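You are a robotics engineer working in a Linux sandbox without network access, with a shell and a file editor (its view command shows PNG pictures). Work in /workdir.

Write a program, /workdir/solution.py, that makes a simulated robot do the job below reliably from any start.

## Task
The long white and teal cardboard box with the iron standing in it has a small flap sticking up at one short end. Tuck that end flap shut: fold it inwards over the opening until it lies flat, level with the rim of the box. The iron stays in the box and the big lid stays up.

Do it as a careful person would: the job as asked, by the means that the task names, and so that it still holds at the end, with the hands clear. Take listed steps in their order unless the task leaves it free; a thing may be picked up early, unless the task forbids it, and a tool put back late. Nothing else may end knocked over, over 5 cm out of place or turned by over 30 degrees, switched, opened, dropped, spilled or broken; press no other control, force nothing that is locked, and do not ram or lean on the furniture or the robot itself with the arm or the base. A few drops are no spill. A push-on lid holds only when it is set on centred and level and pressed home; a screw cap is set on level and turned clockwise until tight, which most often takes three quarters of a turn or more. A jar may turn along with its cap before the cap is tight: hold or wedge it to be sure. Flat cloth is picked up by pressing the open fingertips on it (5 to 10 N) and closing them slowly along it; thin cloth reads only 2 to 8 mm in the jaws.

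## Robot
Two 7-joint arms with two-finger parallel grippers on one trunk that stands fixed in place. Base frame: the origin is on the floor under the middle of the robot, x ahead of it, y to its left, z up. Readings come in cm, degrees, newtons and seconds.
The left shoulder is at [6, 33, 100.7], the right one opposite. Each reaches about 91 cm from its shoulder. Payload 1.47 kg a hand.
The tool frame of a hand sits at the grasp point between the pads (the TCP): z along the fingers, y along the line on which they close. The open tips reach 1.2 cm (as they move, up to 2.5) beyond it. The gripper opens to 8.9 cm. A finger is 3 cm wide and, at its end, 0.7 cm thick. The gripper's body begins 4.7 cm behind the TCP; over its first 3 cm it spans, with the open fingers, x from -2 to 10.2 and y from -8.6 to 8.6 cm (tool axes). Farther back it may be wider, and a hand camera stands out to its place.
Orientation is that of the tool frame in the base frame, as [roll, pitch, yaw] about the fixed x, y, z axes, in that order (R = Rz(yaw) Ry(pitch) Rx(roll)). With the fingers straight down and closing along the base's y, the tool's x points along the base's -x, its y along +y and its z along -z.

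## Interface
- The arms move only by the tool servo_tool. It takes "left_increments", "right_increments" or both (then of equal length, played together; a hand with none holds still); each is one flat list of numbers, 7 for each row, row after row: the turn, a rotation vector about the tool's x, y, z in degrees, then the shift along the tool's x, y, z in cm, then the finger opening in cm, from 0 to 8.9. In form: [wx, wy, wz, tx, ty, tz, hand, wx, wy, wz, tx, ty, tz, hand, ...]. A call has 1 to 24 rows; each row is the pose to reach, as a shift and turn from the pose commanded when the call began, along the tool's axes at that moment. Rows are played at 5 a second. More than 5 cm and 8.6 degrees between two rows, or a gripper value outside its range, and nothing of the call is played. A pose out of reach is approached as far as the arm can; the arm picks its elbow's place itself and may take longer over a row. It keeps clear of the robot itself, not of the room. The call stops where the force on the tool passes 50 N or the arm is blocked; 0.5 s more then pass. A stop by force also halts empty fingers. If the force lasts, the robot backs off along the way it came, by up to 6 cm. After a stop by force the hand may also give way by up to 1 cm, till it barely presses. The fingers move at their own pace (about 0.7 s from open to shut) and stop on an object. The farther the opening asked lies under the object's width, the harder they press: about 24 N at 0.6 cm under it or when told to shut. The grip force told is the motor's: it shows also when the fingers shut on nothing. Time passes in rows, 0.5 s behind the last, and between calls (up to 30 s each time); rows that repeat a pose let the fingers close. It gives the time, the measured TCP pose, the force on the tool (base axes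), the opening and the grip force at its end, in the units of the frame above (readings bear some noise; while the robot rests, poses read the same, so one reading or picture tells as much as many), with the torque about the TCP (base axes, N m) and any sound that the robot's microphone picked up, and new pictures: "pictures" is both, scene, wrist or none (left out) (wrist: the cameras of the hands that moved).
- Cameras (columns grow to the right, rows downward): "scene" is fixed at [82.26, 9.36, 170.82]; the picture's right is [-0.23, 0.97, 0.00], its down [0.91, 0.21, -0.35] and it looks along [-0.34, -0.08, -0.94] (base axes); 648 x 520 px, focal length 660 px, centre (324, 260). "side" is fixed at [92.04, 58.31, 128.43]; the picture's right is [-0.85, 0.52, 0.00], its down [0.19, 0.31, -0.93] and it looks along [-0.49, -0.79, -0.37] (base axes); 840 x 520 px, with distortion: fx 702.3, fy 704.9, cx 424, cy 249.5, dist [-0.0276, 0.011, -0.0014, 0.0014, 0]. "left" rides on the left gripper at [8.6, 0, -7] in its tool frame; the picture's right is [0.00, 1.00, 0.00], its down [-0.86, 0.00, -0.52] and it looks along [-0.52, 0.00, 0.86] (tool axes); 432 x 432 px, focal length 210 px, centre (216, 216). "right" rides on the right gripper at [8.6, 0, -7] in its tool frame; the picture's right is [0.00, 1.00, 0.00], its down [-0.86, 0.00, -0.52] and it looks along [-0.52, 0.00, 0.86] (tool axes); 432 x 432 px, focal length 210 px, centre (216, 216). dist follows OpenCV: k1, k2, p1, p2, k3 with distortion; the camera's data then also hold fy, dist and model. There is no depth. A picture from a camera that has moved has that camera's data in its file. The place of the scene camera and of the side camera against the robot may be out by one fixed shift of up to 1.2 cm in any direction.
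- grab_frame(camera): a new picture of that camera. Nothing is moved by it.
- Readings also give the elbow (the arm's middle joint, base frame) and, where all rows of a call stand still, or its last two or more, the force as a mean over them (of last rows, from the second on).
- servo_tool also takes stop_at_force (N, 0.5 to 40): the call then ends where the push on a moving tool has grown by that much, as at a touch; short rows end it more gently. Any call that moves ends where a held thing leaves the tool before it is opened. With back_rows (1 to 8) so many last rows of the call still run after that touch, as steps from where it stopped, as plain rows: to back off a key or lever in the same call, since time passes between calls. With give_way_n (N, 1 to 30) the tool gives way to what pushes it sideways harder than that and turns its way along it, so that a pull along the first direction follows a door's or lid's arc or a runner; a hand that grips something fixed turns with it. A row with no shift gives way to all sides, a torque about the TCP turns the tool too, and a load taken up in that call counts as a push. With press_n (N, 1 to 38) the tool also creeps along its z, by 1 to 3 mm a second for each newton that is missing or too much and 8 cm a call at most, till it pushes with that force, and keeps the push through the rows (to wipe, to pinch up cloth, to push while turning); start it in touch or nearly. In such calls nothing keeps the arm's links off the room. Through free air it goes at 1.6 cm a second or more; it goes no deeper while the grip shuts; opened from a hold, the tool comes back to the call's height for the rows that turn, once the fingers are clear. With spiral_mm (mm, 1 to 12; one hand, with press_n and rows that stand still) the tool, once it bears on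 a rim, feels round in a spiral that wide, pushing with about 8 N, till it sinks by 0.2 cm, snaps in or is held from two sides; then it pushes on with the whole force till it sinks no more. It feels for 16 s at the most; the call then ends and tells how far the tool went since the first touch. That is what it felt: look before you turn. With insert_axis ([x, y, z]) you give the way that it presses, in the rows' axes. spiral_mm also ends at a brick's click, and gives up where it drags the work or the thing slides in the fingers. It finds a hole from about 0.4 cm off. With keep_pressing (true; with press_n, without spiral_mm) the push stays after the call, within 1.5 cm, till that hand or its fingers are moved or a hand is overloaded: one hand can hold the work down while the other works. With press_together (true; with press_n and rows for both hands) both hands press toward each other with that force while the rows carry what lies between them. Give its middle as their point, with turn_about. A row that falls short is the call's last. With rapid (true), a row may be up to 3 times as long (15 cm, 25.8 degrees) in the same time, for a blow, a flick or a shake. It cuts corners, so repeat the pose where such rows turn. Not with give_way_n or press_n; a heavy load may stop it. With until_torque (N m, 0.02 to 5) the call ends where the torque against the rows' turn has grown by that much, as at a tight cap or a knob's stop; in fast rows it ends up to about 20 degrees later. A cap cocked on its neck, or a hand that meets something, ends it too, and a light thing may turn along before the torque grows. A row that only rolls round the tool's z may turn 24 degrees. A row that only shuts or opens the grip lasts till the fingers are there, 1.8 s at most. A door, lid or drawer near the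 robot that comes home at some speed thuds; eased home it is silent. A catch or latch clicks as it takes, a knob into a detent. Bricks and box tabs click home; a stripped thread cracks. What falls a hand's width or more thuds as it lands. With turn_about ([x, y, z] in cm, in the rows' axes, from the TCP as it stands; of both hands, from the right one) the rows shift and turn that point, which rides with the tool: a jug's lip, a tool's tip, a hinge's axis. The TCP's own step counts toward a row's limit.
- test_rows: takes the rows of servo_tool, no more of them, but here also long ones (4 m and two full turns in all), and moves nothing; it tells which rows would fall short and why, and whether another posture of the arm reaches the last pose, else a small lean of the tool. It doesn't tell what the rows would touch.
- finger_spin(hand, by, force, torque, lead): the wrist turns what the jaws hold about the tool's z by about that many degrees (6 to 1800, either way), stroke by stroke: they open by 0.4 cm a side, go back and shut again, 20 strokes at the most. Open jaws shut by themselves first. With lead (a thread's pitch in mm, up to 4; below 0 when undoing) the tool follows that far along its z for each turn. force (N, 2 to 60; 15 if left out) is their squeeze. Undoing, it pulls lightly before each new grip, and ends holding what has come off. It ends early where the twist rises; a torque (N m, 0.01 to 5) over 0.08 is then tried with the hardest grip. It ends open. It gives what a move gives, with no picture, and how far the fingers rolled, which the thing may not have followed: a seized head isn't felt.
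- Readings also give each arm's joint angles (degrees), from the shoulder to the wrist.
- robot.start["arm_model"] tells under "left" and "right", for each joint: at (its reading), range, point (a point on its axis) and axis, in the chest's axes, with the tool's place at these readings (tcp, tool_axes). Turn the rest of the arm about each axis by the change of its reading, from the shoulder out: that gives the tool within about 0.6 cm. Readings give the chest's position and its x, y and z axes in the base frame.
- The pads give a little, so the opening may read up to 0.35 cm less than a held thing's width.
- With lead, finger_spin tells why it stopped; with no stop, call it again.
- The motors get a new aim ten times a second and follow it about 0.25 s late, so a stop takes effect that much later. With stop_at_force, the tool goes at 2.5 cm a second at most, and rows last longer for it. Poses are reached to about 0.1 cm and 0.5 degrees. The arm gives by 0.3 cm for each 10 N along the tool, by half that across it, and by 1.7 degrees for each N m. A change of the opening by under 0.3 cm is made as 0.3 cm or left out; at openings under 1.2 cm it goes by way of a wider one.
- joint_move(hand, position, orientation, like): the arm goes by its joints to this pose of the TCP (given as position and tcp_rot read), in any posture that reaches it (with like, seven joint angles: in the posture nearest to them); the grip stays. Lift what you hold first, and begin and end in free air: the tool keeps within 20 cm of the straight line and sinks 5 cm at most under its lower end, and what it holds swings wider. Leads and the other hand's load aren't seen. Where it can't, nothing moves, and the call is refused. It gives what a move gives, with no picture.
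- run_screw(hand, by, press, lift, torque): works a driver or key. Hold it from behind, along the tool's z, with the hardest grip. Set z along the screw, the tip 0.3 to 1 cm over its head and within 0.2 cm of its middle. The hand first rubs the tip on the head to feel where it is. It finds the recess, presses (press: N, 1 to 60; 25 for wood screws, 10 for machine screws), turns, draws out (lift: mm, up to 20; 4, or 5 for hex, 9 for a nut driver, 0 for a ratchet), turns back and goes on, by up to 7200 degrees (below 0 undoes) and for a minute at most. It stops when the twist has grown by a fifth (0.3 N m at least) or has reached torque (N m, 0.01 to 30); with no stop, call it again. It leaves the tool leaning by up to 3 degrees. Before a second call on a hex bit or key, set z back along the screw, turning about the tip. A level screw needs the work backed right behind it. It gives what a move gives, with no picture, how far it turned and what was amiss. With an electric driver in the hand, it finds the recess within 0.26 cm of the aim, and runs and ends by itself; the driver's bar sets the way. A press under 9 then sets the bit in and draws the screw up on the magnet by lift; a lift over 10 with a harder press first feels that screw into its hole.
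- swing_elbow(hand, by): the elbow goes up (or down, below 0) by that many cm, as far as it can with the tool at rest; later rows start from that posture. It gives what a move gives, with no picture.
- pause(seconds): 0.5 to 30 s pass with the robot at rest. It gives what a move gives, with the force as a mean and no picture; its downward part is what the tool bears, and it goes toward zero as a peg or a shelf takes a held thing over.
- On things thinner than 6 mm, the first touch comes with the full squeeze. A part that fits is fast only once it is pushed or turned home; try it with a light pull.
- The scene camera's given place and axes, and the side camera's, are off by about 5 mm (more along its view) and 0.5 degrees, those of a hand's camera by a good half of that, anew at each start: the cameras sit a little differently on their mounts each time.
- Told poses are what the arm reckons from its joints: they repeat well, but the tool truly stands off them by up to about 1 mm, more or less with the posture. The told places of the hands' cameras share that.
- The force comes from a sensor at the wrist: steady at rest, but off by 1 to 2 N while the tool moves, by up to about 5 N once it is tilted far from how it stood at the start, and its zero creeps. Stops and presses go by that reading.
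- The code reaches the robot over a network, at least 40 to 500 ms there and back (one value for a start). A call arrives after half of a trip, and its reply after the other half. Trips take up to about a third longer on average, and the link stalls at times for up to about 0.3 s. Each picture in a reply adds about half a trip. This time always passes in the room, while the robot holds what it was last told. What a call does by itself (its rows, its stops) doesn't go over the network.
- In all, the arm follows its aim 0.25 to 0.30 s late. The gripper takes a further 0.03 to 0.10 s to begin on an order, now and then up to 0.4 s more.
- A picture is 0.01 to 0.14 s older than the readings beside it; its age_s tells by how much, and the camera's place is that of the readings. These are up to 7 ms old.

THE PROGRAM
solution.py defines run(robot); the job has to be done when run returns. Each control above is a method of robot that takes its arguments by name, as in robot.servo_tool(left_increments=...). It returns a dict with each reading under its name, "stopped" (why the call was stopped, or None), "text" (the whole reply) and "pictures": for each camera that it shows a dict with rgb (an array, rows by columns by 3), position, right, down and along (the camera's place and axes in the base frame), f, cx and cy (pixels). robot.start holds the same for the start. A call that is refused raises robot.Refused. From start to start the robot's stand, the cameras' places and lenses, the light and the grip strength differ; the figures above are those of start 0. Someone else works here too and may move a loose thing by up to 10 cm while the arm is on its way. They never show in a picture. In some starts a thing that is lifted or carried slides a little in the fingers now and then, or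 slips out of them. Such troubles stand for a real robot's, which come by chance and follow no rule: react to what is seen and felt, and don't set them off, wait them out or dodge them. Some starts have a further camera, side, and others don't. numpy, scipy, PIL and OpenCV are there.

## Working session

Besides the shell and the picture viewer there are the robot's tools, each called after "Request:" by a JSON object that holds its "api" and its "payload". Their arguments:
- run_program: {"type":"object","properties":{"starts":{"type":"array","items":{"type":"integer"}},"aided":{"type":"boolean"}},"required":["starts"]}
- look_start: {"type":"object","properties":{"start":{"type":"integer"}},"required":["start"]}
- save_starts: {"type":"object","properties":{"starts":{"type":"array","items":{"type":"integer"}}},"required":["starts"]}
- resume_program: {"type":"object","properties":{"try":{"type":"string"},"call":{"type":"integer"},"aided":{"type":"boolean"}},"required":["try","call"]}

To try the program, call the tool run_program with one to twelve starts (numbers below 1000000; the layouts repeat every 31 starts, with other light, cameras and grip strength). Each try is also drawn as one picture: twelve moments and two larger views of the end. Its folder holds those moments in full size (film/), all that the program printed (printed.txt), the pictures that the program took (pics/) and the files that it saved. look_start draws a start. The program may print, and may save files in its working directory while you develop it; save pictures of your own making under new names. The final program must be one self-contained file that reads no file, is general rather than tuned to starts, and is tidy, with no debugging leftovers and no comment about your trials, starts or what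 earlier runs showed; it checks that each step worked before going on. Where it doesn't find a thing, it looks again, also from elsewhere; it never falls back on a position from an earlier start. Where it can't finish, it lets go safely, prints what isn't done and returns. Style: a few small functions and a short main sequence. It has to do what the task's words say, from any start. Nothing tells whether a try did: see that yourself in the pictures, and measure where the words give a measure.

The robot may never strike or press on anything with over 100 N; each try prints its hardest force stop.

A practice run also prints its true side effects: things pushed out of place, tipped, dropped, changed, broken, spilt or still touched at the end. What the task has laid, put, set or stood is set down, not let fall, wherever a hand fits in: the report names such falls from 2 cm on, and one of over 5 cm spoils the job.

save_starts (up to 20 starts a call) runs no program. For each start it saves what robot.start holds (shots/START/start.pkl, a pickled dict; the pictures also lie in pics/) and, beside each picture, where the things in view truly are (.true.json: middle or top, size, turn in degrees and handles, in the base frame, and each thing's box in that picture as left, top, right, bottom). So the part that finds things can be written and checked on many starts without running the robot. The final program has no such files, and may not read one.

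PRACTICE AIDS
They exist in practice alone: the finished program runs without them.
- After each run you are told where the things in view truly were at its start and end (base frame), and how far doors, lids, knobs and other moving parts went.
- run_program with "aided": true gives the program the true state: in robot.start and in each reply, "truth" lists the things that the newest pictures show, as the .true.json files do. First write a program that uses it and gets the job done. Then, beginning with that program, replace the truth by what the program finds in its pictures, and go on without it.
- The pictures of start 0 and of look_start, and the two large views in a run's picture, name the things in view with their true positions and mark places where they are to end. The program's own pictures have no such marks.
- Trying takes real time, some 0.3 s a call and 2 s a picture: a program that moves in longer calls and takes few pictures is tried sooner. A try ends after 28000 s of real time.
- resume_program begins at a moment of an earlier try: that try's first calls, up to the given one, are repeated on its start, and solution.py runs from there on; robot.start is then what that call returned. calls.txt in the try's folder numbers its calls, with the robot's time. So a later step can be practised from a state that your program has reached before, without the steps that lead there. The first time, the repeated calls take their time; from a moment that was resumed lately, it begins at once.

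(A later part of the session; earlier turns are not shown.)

Request:
{"api": "run_program", "payload": {"starts": [200,213,227,341,458,572,689,1003,2117,3231,4345,5459], "aided": false}}

```text
start 200: the program ran to its end; ended at 64 s after 31 calls; force stops 0; side effects: none; picture: runs/018_start200/film.png
truly, at the start (base frame, cm): iron box flap middle [85.0, -3.0, 94.5], turned to 110.0 degrees (shut 0.0, open 150.0)
truly, at the end (base frame, cm): iron box flap middle [85.0, 3.1, 90.4], turned to -0.0 degrees (shut 0.0, open 150.0); iron box lid middle [94.1, 15.0, 97.7], turned to 100.1 degrees (shut 0.0, open 110.0); ironing board middle [84.4, -8.6, 74.3], turned -90.0 degrees; iron box middle [85.0, 15.0, 83.3], turned -90.0 degrees; iron dial middle [84.8, 24.4, 86.7], turned to 180.0 degrees (shut 0.0, open 180.0); cordless iron middle [84.9, 24.4, 90.4], turned 19.0 degrees; clothes peg jaw middle [85.4, -27.4, 77.1], turned to -0.0 degrees (shut 0.0, open 18.0); clothes peg middle [85.7, -28.2, 77.1], turned 35.0 degrees; clothes peg jaw middle [86.8, -29.0, 78.1], turned to -0.0 degrees (shut 0.0, open 18.0); clothes peg middle [86.4, -29.8, 78.1], turned -13.0 degrees; clothes peg middle [86.2, -28.9, 77.1], turned -145.0 degrees
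truly, parts that move: iron box flap turns from 0 (shut) to 150 (open) degrees: 110 at the start, -0 to 110 on the way, -0 at the end; iron box lid turns from 0 (shut) to 110 (open) degrees: 100 at the start, 100 to 100.1 on the way, 100.1 at the end; iron dial turns from 0 (shut) to 180 (open) degrees: 180 at the start, 180 to 180 on the way, 180 at the end; clothes peg jaw turns from 0 (shut) to 18 (open) degrees: -0 at the start, -0 to -0 on the way, -0 at the end; clothes peg jaw turns from 0 (shut) to 18 (open) degrees: -0 at the start, -0 to -0 on the way, -0 at the end; clothes peg jaw turns from 0 (shut) to 18 (open) degrees: -0 at the start, -0 to -0 on the way, -0 at the end; clothes peg jaw turns from 0 (shut) to 18 (open) degrees: -0 at the start, -0 to -0 on the way, -0 at the end; clothes peg jaw turns from 0 (shut) to 18 (open) degrees: -0 at the start, -0 to -0 on the way, -0 at the end
The flap stands at 111 degrees, its hinge at [85.2 -0.8 90.1].
press ended +0.45 cm from the rim
Done: the flap lies at 0 degrees, the lid stands at 100.

start 213: the program ran to its end; ended at 65 s after 31 calls; force stops 0; side effects: none; picture: runs/018_start213/film.png
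truly, at the start (base frame, cm): iron box flap middle [85.0, -3.0, 94.5], turned to 110.0 degrees (shut 0.0, open 150.0)
truly, at the end (base frame, cm): iron box flap middle [85.0, 3.1, 90.4], turned to -0.0 degrees (shut 0.0, open 150.0); iron box lid middle [94.1, 15.0, 97.7], turned to 100.1 degrees (shut 0.0, open 110.0); ironing board middle [84.4, -8.6, 74.3], turned -90.0 degrees; iron box middle [85.0, 15.0, 83.3], turned -90.0 degrees; iron dial middle [84.8, 24.4, 86.7], turned to 180.0 degrees (shut 0.0, open 180.0); cordless iron middle [84.9, 24.4, 90.4], turned 19.0 degrees; clothes peg jaw middle [85.4, -27.4, 77.1], turned to -0.0 degrees (shut 0.0, open 18.0); clothes peg middle [85.7, -28.2, 77.1], turned 35.0 degrees; clothes peg jaw middle [86.8, -29.0, 78.1], turned to -0.0 degrees (shut 0.0, open 18.0); clothes peg middle [86.4, -29.8, 78.1], turned -13.0 degrees; clothes peg middle [86.2, -28.9, 77.1], turned -145.0 degrees; clothes peg jaw middle [86.5, -29.8, 77.1], turned to -0.0 degrees (shut 0.0, open 18.0)
truly, parts that move: iron box flap turns from 0 (shut) to 150 (open) degrees: 110 at the start, -0 to 110 on the way, -0 at the end; iron box lid turns from 0 (shut) to 110 (open) degrees: 100 at the start, 100 to 100.1 on the way, 100.1 at the end; iron dial turns from 0 (shut) to 180 (open) degrees: 180 at the start, 180 to 180 on the way, 180 at the end; clothes peg jaw turns from 0 (shut) to 18 (open) degrees: -0 at the start, -0 to -0 on the way, -0 at the end; clothes peg jaw turns from 0 (shut) to 18 (open) degrees: -0 at the start, -0 to -0 on the way, -0 at the end; clothes peg jaw turns from 0 (shut) to 18 (open) degrees: -0 at the start, -0 to -0 on the way, -0 at the end; clothes peg jaw turns from 0 (shut) to 18 (open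) degrees: -0 at the start, -0 to -0 on the way, -0 at the end; clothes peg jaw turns from 0 (shut) to 18 (open) degrees: -0 at the start, -0 to -0 on the way, -0 at the end
The flap stands at 111 degrees, its hinge at [85.4 -1.3 90.1].
press ended +0.34 cm from the rim
Done: the flap lies at 0 degrees, the lid stands at 100.

start 227: the program ran to its end; ended at 67 s after 32 calls; force stops 0; side effects: none; picture: runs/018_start227/film.png
truly, at the start (base frame, cm): iron box flap middle [85.0, -8.0, 94.5], turned to 110.0 degrees (shut 0.0, open 150.0)
truly, at the end (base frame, cm): iron box flap middle [85.0, -1.9, 90.4], turned to -0.0 degrees (shut 0.0, open 150.0); iron box lid middle [94.1, 10.0, 97.7], turned to 100.1 degrees (shut 0.0, open 110.0); ironing board middle [84.4, -13.6, 74.3], turned -90.0 degrees; iron box middle [85.0, 10.0, 83.3], turned -90.0 degrees; iron dial middle [84.8, 19.4, 86.7], turned to 180.0 degrees (shut 0.0, open 180.0); cordless iron middle [84.8, 19.4, 90.4], turned 19.0 degrees; clothes peg jaw middle [85.4, -32.4, 77.1], turned to -0.0 degrees (shut 0.0, open 18.0); clothes peg middle [85.7, -33.2, 77.1], turned 35.0 degrees; clothes peg jaw middle [86.8, -34.0, 78.1], turned to -0.0 degrees (shut 0.0, open 18.0); clothes peg middle [86.4, -34.8, 78.1], turned -13.0 degrees; clothes peg middle [86.2, -33.9, 77.1], turned -145.0 degrees
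truly, parts that move: iron box flap turns from 0 (shut) to 150 (open) degrees: 110 at the start, -0 to 110 on the way, -0 at the end; iron box lid turns from 0 (shut) to 110 (open) degrees: 100 at the start, 100 to 100.1 on the way, 100.1 at the end; iron dial turns from 0 (shut) to 180 (open) degrees: 180 at the start, 180 to 180 on the way, 180 at the end; clothes peg jaw turns from 0 (shut) to 18 (open) degrees: -0 at the start, -0 to -0 on the way, -0 at the end; clothes peg jaw turns from 0 (shut) to 18 (open) degrees: -0 at the start, -0 to -0 on the way, -0 at the end; clothes peg jaw turns from 0 (shut) to 18 (open) degrees: -0 at the start, -0 to -0 on the way, -0 at the end; clothes peg jaw turns from 0 (shut) to 18 (open) degrees: -0 at the start, -0 to -0 on the way, -0 at the end; clothes peg jaw turns from 0 (shut) to 18 (open) degrees: -0 at the start, -0 to -0 on the way, -0 at the end
The flap stands at 111 degrees, its hinge at [84.9 -6.2 90.3].
press ended +0.20 cm from the rim
Done: the flap lies at 0 degrees, the lid stands at 100.

start 341: the program ran to its end; ended at 71 s after 32 calls; force stops 0; side effects: none; picture: runs/018_start341/film.png
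truly, at the start (base frame, cm): iron box flap middle [80.0, -3.0, 94.5], turned to 110.0 degrees (shut 0.0, open 150.0)
truly, at the end (base frame, cm): iron box flap middle [80.0, 3.1, 90.4], turned to -0.0 degrees (shut 0.0, open 150.0); iron box lid middle [89.1, 15.0, 97.7], turned to 100.1 degrees (shut 0.0, open 110.0); ironing board middle [79.4, -8.6, 74.3], turned -90.0 degrees; iron box middle [80.0, 15.0, 83.3], turned -90.0 degrees; iron dial middle [79.8, 24.4, 86.7], turned to 180.0 degrees (shut 0.0, open 180.0); cordless iron middle [79.9, 24.4, 90.4], turned 19.0 degrees; clothes peg jaw middle [80.4, -27.4, 77.1], turned to -0.0 degrees (shut 0.0, open 18.0); clothes peg middle [80.7, -28.2, 77.1], turned 35.0 degrees; clothes peg jaw middle [81.8, -29.0, 78.1], turned to -0.0 degrees (shut 0.0, open 18.0); clothes peg middle [81.4, -29.8, 78.1], turned -13.0 degrees; clothes peg middle [81.2, -28.9, 77.1], turned -145.0 degrees; clothes peg jaw middle [81.5, -29.8, 77.1], turned to -0.0 degrees (shut 0.0, open 18.0)
truly, parts that move: iron box flap turns from 0 (shut) to 150 (open) degrees: 110 at the start, -0 to 110 on the way, -0 at the end; iron box lid turns from 0 (shut) to 110 (open) degrees: 100 at the start, 100 to 100.1 on the way, 100.1 at the end; iron dial turns from 0 (shut) to 180 (open) degrees: 180 at the start, 180 to 180 on the way, 180 at the end; clothes peg jaw turns from 0 (shut) to 18 (open) degrees: -0 at the start, -0 to -0 on the way, -0 at the end; clothes peg jaw turns from 0 (shut) to 18 (open) degrees: -0 at the start, -0 to -0 on the way, -0 at the end; clothes peg jaw turns from 0 (shut) to 18 (open) degrees: -0 at the start, -0 to -0 on the way, -0 at the end; clothes peg jaw turns from 0 (shut) to 18 (open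) degrees: -0 at the start, -0 to -0 on the way, -0 at the end; clothes peg jaw turns from 0 (shut) to 18 (open) degrees: -0 at the start, -0 to -0 on the way, -0 at the end
The flap stands at 110 degrees, its hinge at [80.1 -1.8 90.3].
press ended +0.09 cm from the rim
Done: the flap lies at 0 degrees, the lid stands at 100.

start 458: the program ran to its end; ended at 70 s after 32 calls; force stops 0; side effects: none; picture: runs/018_start458/film.png
truly, at the start (base frame, cm): iron box flap middle [85.0, -8.0, 94.5], turned to 110.0 degrees (shut 0.0, open 150.0)
truly, at the end (base frame, cm): iron box flap middle [85.0, -1.9, 90.4], turned to -0.0 degrees (shut 0.0, open 150.0); iron box lid middle [94.1, 10.0, 97.7], turned to 100.1 degrees (shut 0.0, open 110.0); ironing board middle [84.4, -13.6, 74.3], turned -90.0 degrees; iron box middle [85.0, 10.0, 83.3], turned -90.0 degrees; iron dial middle [84.8, 19.4, 86.7], turned to 180.0 degrees (shut 0.0, open 180.0); cordless iron middle [84.8, 19.4, 90.4], turned 19.0 degrees; clothes peg jaw middle [85.4, -32.4, 77.1], turned to -0.0 degrees (shut 0.0, open 18.0); clothes peg middle [85.7, -33.2, 77.1], turned 35.0 degrees; clothes peg jaw middle [86.8, -34.0, 78.1], turned to -0.0 degrees (shut 0.0, open 18.0); clothes peg middle [86.4, -34.8, 78.1], turned -13.0 degrees; clothes peg middle [86.2, -33.9, 77.1], turned -145.0 degrees
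truly, parts that move: iron box flap turns from 0 (shut) to 150 (open) degrees: 110 at the start, -0 to 110 on the way, -0 at the end; iron box lid turns from 0 (shut) to 110 (open) degrees: 100 at the start, 100 to 100.1 on the way, 100.1 at the end; iron dial turns from 0 (shut) to 180 (open) degrees: 180 at the start, 180 to 180 on the way, 180 at the end; clothes peg jaw turns from 0 (shut) to 18 (open) degrees: -0 at the start, -0 to -0 on the way, -0 at the end; clothes peg jaw turns from 0 (shut) to 18 (open) degrees: -0 at the start, -0 to -0 on the way, -0 at the end; clothes peg jaw turns from 0 (shut) to 18 (open) degrees: -0 at the start, -0 to -0 on the way, -0 at the end; clothes peg jaw turns from 0 (shut) to 18 (open) degrees: -0 at the start, -0 to -0 on the way, -0 at the end; clothes peg jaw turns from 0 (shut) to 18 (open) degrees: -0 at the start, -0 to -0 on the way, -0 at the end
The flap stands at 111 degrees, its hinge at [85.2 -6.1 90.3].
press ended +0.19 cm from the rim
Done: the flap lies at 0 degrees, the lid stands at 100.

start 572: the program ran to its end; ended at 68 s after 32 calls; force stops 0; side effects: none; picture: runs/018_start572/film.png
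truly, at the start (base frame, cm): iron box flap middle [85.0, -3.0, 94.5], turned to 110.0 degrees (shut 0.0, open 150.0)
truly, at the end (base frame, cm): iron box flap middle [85.0, 3.1, 90.4], turned to -0.0 degrees (shut 0.0, open 150.0); iron box lid middle [94.1, 15.0, 97.7], turned to 100.1 degrees (shut 0.0, open 110.0); ironing board middle [84.4, -8.6, 74.3], turned -90.0 degrees; iron box middle [85.0, 15.0, 83.3], turned -90.0 degrees; iron dial middle [84.8, 24.4, 86.7], turned to 180.0 degrees (shut 0.0, open 180.0); cordless iron middle [84.9, 24.4, 90.4], turned 19.0 degrees; clothes peg jaw middle [85.4, -27.4, 77.1], turned to -0.0 degrees (shut 0.0, open 18.0); clothes peg middle [85.7, -28.2, 77.1], turned 35.0 degrees; clothes peg jaw middle [86.8, -29.0, 78.1], turned to -0.0 degrees (shut 0.0, open 18.0); clothes peg middle [86.4, -29.8, 78.1], turned -13.0 degrees
truly, parts that move: iron box flap turns from 0 (shut) to 150 (open) degrees: 110 at the start, -0 to 110 on the way, -0 at the end; iron box lid turns from 0 (shut) to 110 (open) degrees: 100 at the start, 100 to 100.1 on the way, 100.1 at the end; iron dial turns from 0 (shut) to 180 (open) degrees: 180 at the start, 180 to 180 on the way, 180 at the end; clothes peg jaw turns from 0 (shut) to 18 (open) degrees: -0 at the start, -0 to -0 on the way, -0 at the end; clothes peg jaw turns from 0 (shut) to 18 (open) degrees: -0 at the start, -0 to -0 on the way, -0 at the end; clothes peg jaw turns from 0 (shut) to 18 (open) degrees: -0 at the start, -0 to -0 on the way, -0 at the end; clothes peg jaw turns from 0 (shut) to 18 (open) degrees: -0 at the start, -0 to -0 on the way, -0 at the end; clothes peg jaw turns from 0 (shut) to 18 (open) degrees: -0 at the start, -0 to -0 on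 the way, -0 at the end
The flap stands at 109 degrees, its hinge at [84.4 -1.1 90.4].
press ended -0.02 cm from the rim
Done: the flap lies at 1 degrees, the lid stands at 100.

start 689: the program ran to its end; ended at 67 s after 31 calls; force stops 0; side effects: none; picture: runs/018_start689/film.png
truly, at the start (base frame, cm): iron box flap middle [85.0, -8.0, 94.5], turned to 110.0 degrees (shut 0.0, open 150.0)
truly, at the end (base frame, cm): iron box flap middle [85.0, -1.9, 90.4], turned to -0.0 degrees (shut 0.0, open 150.0); iron box lid middle [94.1, 10.0, 97.7], turned to 100.1 degrees (shut 0.0, open 110.0); ironing board middle [84.4, -13.6, 74.3], turned -90.0 degrees; iron box middle [85.0, 10.0, 83.3], turned -90.0 degrees; iron dial middle [84.8, 19.4, 86.7], turned to 180.0 degrees (shut 0.0, open 180.0); cordless iron middle [84.9, 19.4, 90.4], turned 19.0 degrees; clothes peg jaw middle [85.4, -32.4, 77.1], turned to -0.0 degrees (shut 0.0, open 18.0); clothes peg middle [85.7, -33.2, 77.1], turned 35.0 degrees; clothes peg jaw middle [86.8, -34.0, 78.1], turned to -0.0 degrees (shut 0.0, open 18.0); clothes peg middle [86.4, -34.8, 78.1], turned -13.0 degrees; clothes peg middle [86.2, -33.9, 77.1], turned -145.0 degrees
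truly, parts that move: iron box flap turns from 0 (shut) to 150 (open) degrees: 110 at the start, -0 to 110 on the way, -0 at the end; iron box lid turns from 0 (shut) to 110 (open) degrees: 100 at the start, 100 to 100.1 on the way, 100.1 at the end; iron dial turns from 0 (shut) to 180 (open) degrees: 180 at the start, 180 to 180 on the way, 180 at the end; clothes peg jaw turns from 0 (shut) to 18 (open) degrees: -0 at the start, -0 to -0 on the way, -0 at the end; clothes peg jaw turns from 0 (shut) to 18 (open) degrees: -0 at the start, -0 to -0 on the way, -0 at the end; clothes peg jaw turns from 0 (shut) to 18 (open) degrees: -0 at the start, -0 to -0 on the way, -0 at the end; clothes peg jaw turns from 0 (shut) to 18 (open) degrees: -0 at the start, -0 to -0 on the way, -0 at the end; clothes peg jaw turns from 0 (shut) to 18 (open) degrees: -0 at the start, -0 to -0 on the way, -0 at the end
The flap stands at 111 degrees, its hinge at [85.  -6.  89.7].
press ended +0.60 cm from the rim
Done: the flap lies at 1 degrees, the lid stands at 100.

start 1003: the program ran to its end; ended at 68 s after 32 calls; force stops 0; side effects: none; picture: runs/018_start1003/film.png
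truly, at the start (base frame, cm): iron box flap middle [85.0, -3.0, 94.5], turned to 110.0 degrees (shut 0.0, open 150.0)
truly, at the end (base frame, cm): iron box flap middle [85.0, 3.1, 90.4], turned to -0.0 degrees (shut 0.0, open 150.0); iron box lid middle [94.1, 15.0, 97.7], turned to 100.1 degrees (shut 0.0, open 110.0); ironing board middle [84.4, -8.6, 74.3], turned -90.0 degrees; iron box middle [85.0, 15.0, 83.3], turned -90.0 degrees; iron dial middle [84.8, 24.4, 86.7], turned to 180.0 degrees (shut 0.0, open 180.0); cordless iron middle [84.9, 24.4, 90.4], turned 19.0 degrees; clothes peg jaw middle [85.4, -27.4, 77.1], turned to -0.0 degrees (shut 0.0, open 18.0); clothes peg middle [85.7, -28.2, 77.1], turned 35.0 degrees; clothes peg jaw middle [86.8, -29.0, 78.1], turned to -0.0 degrees (shut 0.0, open 18.0); clothes peg middle [86.4, -29.8, 78.1], turned -13.0 degrees; clothes peg middle [86.2, -28.9, 77.1], turned -145.0 degrees
truly, parts that move: iron box flap turns from 0 (shut) to 150 (open) degrees: 110 at the start, -0 to 110 on the way, -0 at the end; iron box lid turns from 0 (shut) to 110 (open) degrees: 100 at the start, 100 to 100.1 on the way, 100.1 at the end; iron dial turns from 0 (shut) to 180 (open) degrees: 180 at the start, 180 to 180 on the way, 180 at the end; clothes peg jaw turns from 0 (shut) to 18 (open) degrees: -0 at the start, -0 to -0 on the way, -0 at the end; clothes peg jaw turns from 0 (shut) to 18 (open) degrees: -0 at the start, -0 to -0 on the way, -0 at the end; clothes peg jaw turns from 0 (shut) to 18 (open) degrees: -0 at the start, -0 to -0 on the way, -0 at the end; clothes peg jaw turns from 0 (shut) to 18 (open) degrees: -0 at the start, -0 to -0 on the way, -0 at the end; clothes peg jaw turns from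 0 (shut) to 18 (open) degrees: -0 at the start, -0 to -0 on the way, -0 at the end
The flap stands at 111 degrees, its hinge at [84.9 -1.3 90.3].
press ended +0.11 cm from the rim
Done: the flap lies at 1 degrees, the lid stands at 100.

start 2117: the program ran to its end; ended at 71 s after 32 calls; force stops 0; side effects: none; picture: runs/018_start2117/film.png
truly, at the start (base frame, cm): iron box flap middle [80.0, -3.0, 94.5], turned to 110.0 degrees (shut 0.0, open 150.0)
truly, at the end (base frame, cm): iron box flap middle [80.0, 3.1, 90.4], turned to -0.0 degrees (shut 0.0, open 150.0); iron box lid middle [89.1, 15.0, 97.7], turned to 100.1 degrees (shut 0.0, open 110.0); ironing board middle [79.4, -8.6, 74.3], turned -90.0 degrees; iron box middle [80.0, 15.0, 83.3], turned -90.0 degrees; iron dial middle [79.8, 24.4, 86.7], turned to 180.0 degrees (shut 0.0, open 180.0); cordless iron middle [79.9, 24.4, 90.4], turned 19.0 degrees; clothes peg jaw middle [80.4, -27.4, 77.1], turned to -0.0 degrees (shut 0.0, open 18.0); clothes peg middle [80.7, -28.2, 77.1], turned 35.0 degrees; clothes peg jaw middle [81.8, -29.0, 78.1], turned to -0.0 degrees (shut 0.0, open 18.0); clothes peg middle [81.4, -29.8, 78.1], turned -13.0 degrees; clothes peg middle [81.2, -28.9, 77.1], turned -145.0 degrees
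truly, parts that move: iron box flap turns from 0 (shut) to 150 (open) degrees: 110 at the start, -0 to 110 on the way, -0 at the end; iron box lid turns from 0 (shut) to 110 (open) degrees: 100 at the start, 100 to 100.1 on the way, 100.1 at the end; iron dial turns from 0 (shut) to 180 (open) degrees: 180 at the start, 180 to 180 on the way, 180 at the end; clothes peg jaw turns from 0 (shut) to 18 (open) degrees: -0 at the start, -0 to -0 on the way, -0 at the end; clothes peg jaw turns from 0 (shut) to 18 (open) degrees: -0 at the start, -0 to -0 on the way, -0 at the end; clothes peg jaw turns from 0 (shut) to 18 (open) degrees: -0 at the start, -0 to -0 on the way, -0 at the end; clothes peg jaw turns from 0 (shut) to 18 (open) degrees: -0 at the start, -0 to -0 on the way, -0 at the end; clothes peg jaw turns from 0 (shut) to 18 (open) degrees: -0 at the start, -0 to -0 on the way, -0 at the end
The flap stands at 111 degrees, its hinge at [79.8 -1.2 90.6].
press ended -0.05 cm from the rim
Done: the flap lies at 0 degrees, the lid stands at 100.

start 3231: the program ran to its end; ended at 63 s after 31 calls; force stops 0; side effects: none; picture: runs/018_start3231/film.png
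truly, at the start (base frame, cm): iron box flap middle [85.0, -8.0, 94.5], turned to 110.0 degrees (shut 0.0, open 150.0)
truly, at the end (base frame, cm): iron box flap middle [85.0, -1.9, 90.4], turned to -0.0 degrees (shut 0.0, open 150.0); iron box lid middle [94.1, 10.0, 97.7], turned to 100.1 degrees (shut 0.0, open 110.0); ironing board middle [84.5, -13.6, 74.3], turned -90.0 degrees; iron box middle [85.0, 10.0, 83.3], turned -90.0 degrees; iron dial middle [84.8, 19.4, 86.7], turned to 180.0 degrees (shut 0.0, open 180.0); cordless iron middle [84.8, 19.4, 90.4], turned 19.0 degrees; clothes peg jaw middle [85.4, -32.4, 77.1], turned to -0.0 degrees (shut 0.0, open 18.0); clothes peg middle [85.7, -33.2, 77.1], turned 35.0 degrees; clothes peg jaw middle [86.8, -33.9, 78.1], turned to -0.0 degrees (shut 0.0, open 18.0); clothes peg middle [86.4, -34.7, 78.1], turned -13.0 degrees; clothes peg middle [86.2, -33.9, 77.1], turned -145.0 degrees; clothes peg jaw middle [86.6, -34.8, 77.1], turned to -0.0 degrees (shut 0.0, open 18.0)
truly, parts that move: iron box flap turns from 0 (shut) to 150 (open) degrees: 110 at the start, -0 to 110 on the way, -0 at the end; iron box lid turns from 0 (shut) to 110 (open) degrees: 100 at the start, 100 to 100.1 on the way, 100.1 at the end; iron dial turns from 0 (shut) to 180 (open) degrees: 180 at the start, 180 to 180 on the way, 180 at the end; clothes peg jaw turns from 0 (shut) to 18 (open) degrees: -0 at the start, -0 to -0 on the way, -0 at the end; clothes peg jaw turns from 0 (shut) to 18 (open) degrees: -0 at the start, -0 to -0 on the way, -0 at the end; clothes peg jaw turns from 0 (shut) to 18 (open) degrees: -0 at the start, -0 to -0 on the way, -0 at the end; clothes peg jaw turns from 0 (shut) to 18 (open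) degrees: -0 at the start, -0 to -0 on the way, -0 at the end; clothes peg jaw turns from 0 (shut) to 18 (open) degrees: -0 at the start, -0 to -0 on the way, -0 at the end
The flap stands at 109 degrees, its hinge at [85.1 -6.2 89.9].
press ended +0.61 cm from the rim
Done: the flap lies at 0 degrees, the lid stands at 100.

start 4345: the program ran to its end; ended at 72 s after 32 calls; force stops 0; side effects: none; picture: runs/018_start4345/film.png
truly, at the start (base frame, cm): iron box flap middle [85.0, -3.0, 94.5], turned to 110.0 degrees (shut 0.0, open 150.0)
truly, at the end (base frame, cm): iron box flap middle [85.0, 3.1, 90.4], turned to -0.0 degrees (shut 0.0, open 150.0); iron box lid middle [94.1, 15.0, 97.7], turned to 100.1 degrees (shut 0.0, open 110.0); ironing board middle [84.5, -8.6, 74.3], turned -90.0 degrees; iron box middle [85.0, 15.0, 83.3], turned -90.0 degrees; iron dial middle [84.8, 24.4, 86.7], turned to 180.0 degrees (shut 0.0, open 180.0); cordless iron middle [84.8, 24.4, 90.4], turned 19.0 degrees; clothes peg jaw middle [85.4, -27.4, 77.1], turned to -0.0 degrees (shut 0.0, open 18.0); clothes peg middle [85.7, -28.2, 77.1], turned 35.0 degrees; clothes peg jaw middle [86.8, -28.9, 78.1], turned to -0.0 degrees (shut 0.0, open 18.0)
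truly, parts that move: iron box flap turns from 0 (shut) to 150 (open) degrees: 110 at the start, -0 to 110 on the way, -0 at the end; iron box lid turns from 0 (shut) to 110 (open) degrees: 100 at the start, 100 to 100.1 on the way, 100.1 at the end; iron dial turns from 0 (shut) to 180 (open) degrees: 180 at the start, 180 to 180 on the way, 180 at the end; clothes peg jaw turns from 0 (shut) to 18 (open) degrees: -0 at the start, -0 to -0 on the way, -0 at the end; clothes peg jaw turns from 0 (shut) to 18 (open) degrees: -0 at the start, -0 to -0 on the way, -0 at the end; clothes peg jaw turns from 0 (shut) to 18 (open) degrees: -0 at the start, -0 to -0 on the way, -0 at the end; clothes peg jaw turns from 0 (shut) to 18 (open) degrees: -0 at the start, -0 to -0 on the way, -0 at the end; clothes peg jaw turns from 0 (shut) to 18 (open) degrees: -0 at the start, -0 to -0 on the way, -0 at the end
The flap stands at 110 degrees, its hinge at [84.8 -1.2 91. ].
press ended -0.58 cm from the rim
Done: the flap lies at 1 degrees, the lid stands at 100.

start 5459: the program ran to its end; ended at 69 s after 31 calls; force stops 0; side effects: none; picture: runs/018_start5459/film.png
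truly, at the start (base frame, cm): iron box flap middle [80.0, -3.0, 94.5], turned to 110.0 degrees (shut 0.0, open 150.0)
truly, at the end (base frame, cm): iron box flap middle [80.0, 3.1, 90.4], turned to -0.0 degrees (shut 0.0, open 150.0); iron box lid middle [89.1, 15.0, 97.7], turned to 100.1 degrees (shut 0.0, open 110.0); ironing board middle [79.4, -8.6, 74.3], turned -90.0 degrees; iron box middle [80.0, 15.0, 83.3], turned -90.0 degrees; iron dial middle [79.8, 24.4, 86.7], turned to 180.0 degrees (shut 0.0, open 180.0); cordless iron middle [79.9, 24.4, 90.4], turned 19.0 degrees; clothes peg jaw middle [80.4, -27.4, 77.1], turned to -0.0 degrees (shut 0.0, open 18.0); clothes peg middle [80.7, -28.2, 77.1], turned 35.0 degrees; clothes peg jaw middle [81.8, -29.0, 78.1], turned to -0.0 degrees (shut 0.0, open 18.0); clothes peg middle [81.4, -29.8, 78.1], turned -13.0 degrees; clothes peg middle [81.2, -28.9, 77.1], turned -145.0 degrees; clothes peg jaw middle [81.5, -29.8, 77.1], turned to -0.0 degrees (shut 0.0, open 18.0)
truly, parts that move: iron box flap turns from 0 (shut) to 150 (open) degrees: 110 at the start, -0 to 110 on the way, -0 at the end; iron box lid turns from 0 (shut) to 110 (open) degrees: 100 at the start, 100 to 100.1 on the way, 100.1 at the end; iron dial turns from 0 (shut) to 180 (open) degrees: 180 at the start, 180 to 180 on the way, 180 at the end; clothes peg jaw turns from 0 (shut) to 18 (open) degrees: -0 at the start, -0 to -0 on the way, -0 at the end; clothes peg jaw turns from 0 (shut) to 18 (open) degrees: -0 at the start, -0 to -0 on the way, -0 at the end; clothes peg jaw turns from 0 (shut) to 18 (open) degrees: -0 at the start, -0 to -0 on the way, -0 at the end; clothes peg jaw turns from 0 (shut) to 18 (open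) degrees: -0 at the start, -0 to -0 on the way, -0 at the end; clothes peg jaw turns from 0 (shut) to 18 (open) degrees: -0 at the start, -0 to -0 on the way, -0 at the end
The flap stands at 110 degrees, its hinge at [80.1 -1.3 89.7].
press ended +0.60 cm from the rim
Done: the flap lies at 0 degrees, the lid stands at 100.
```

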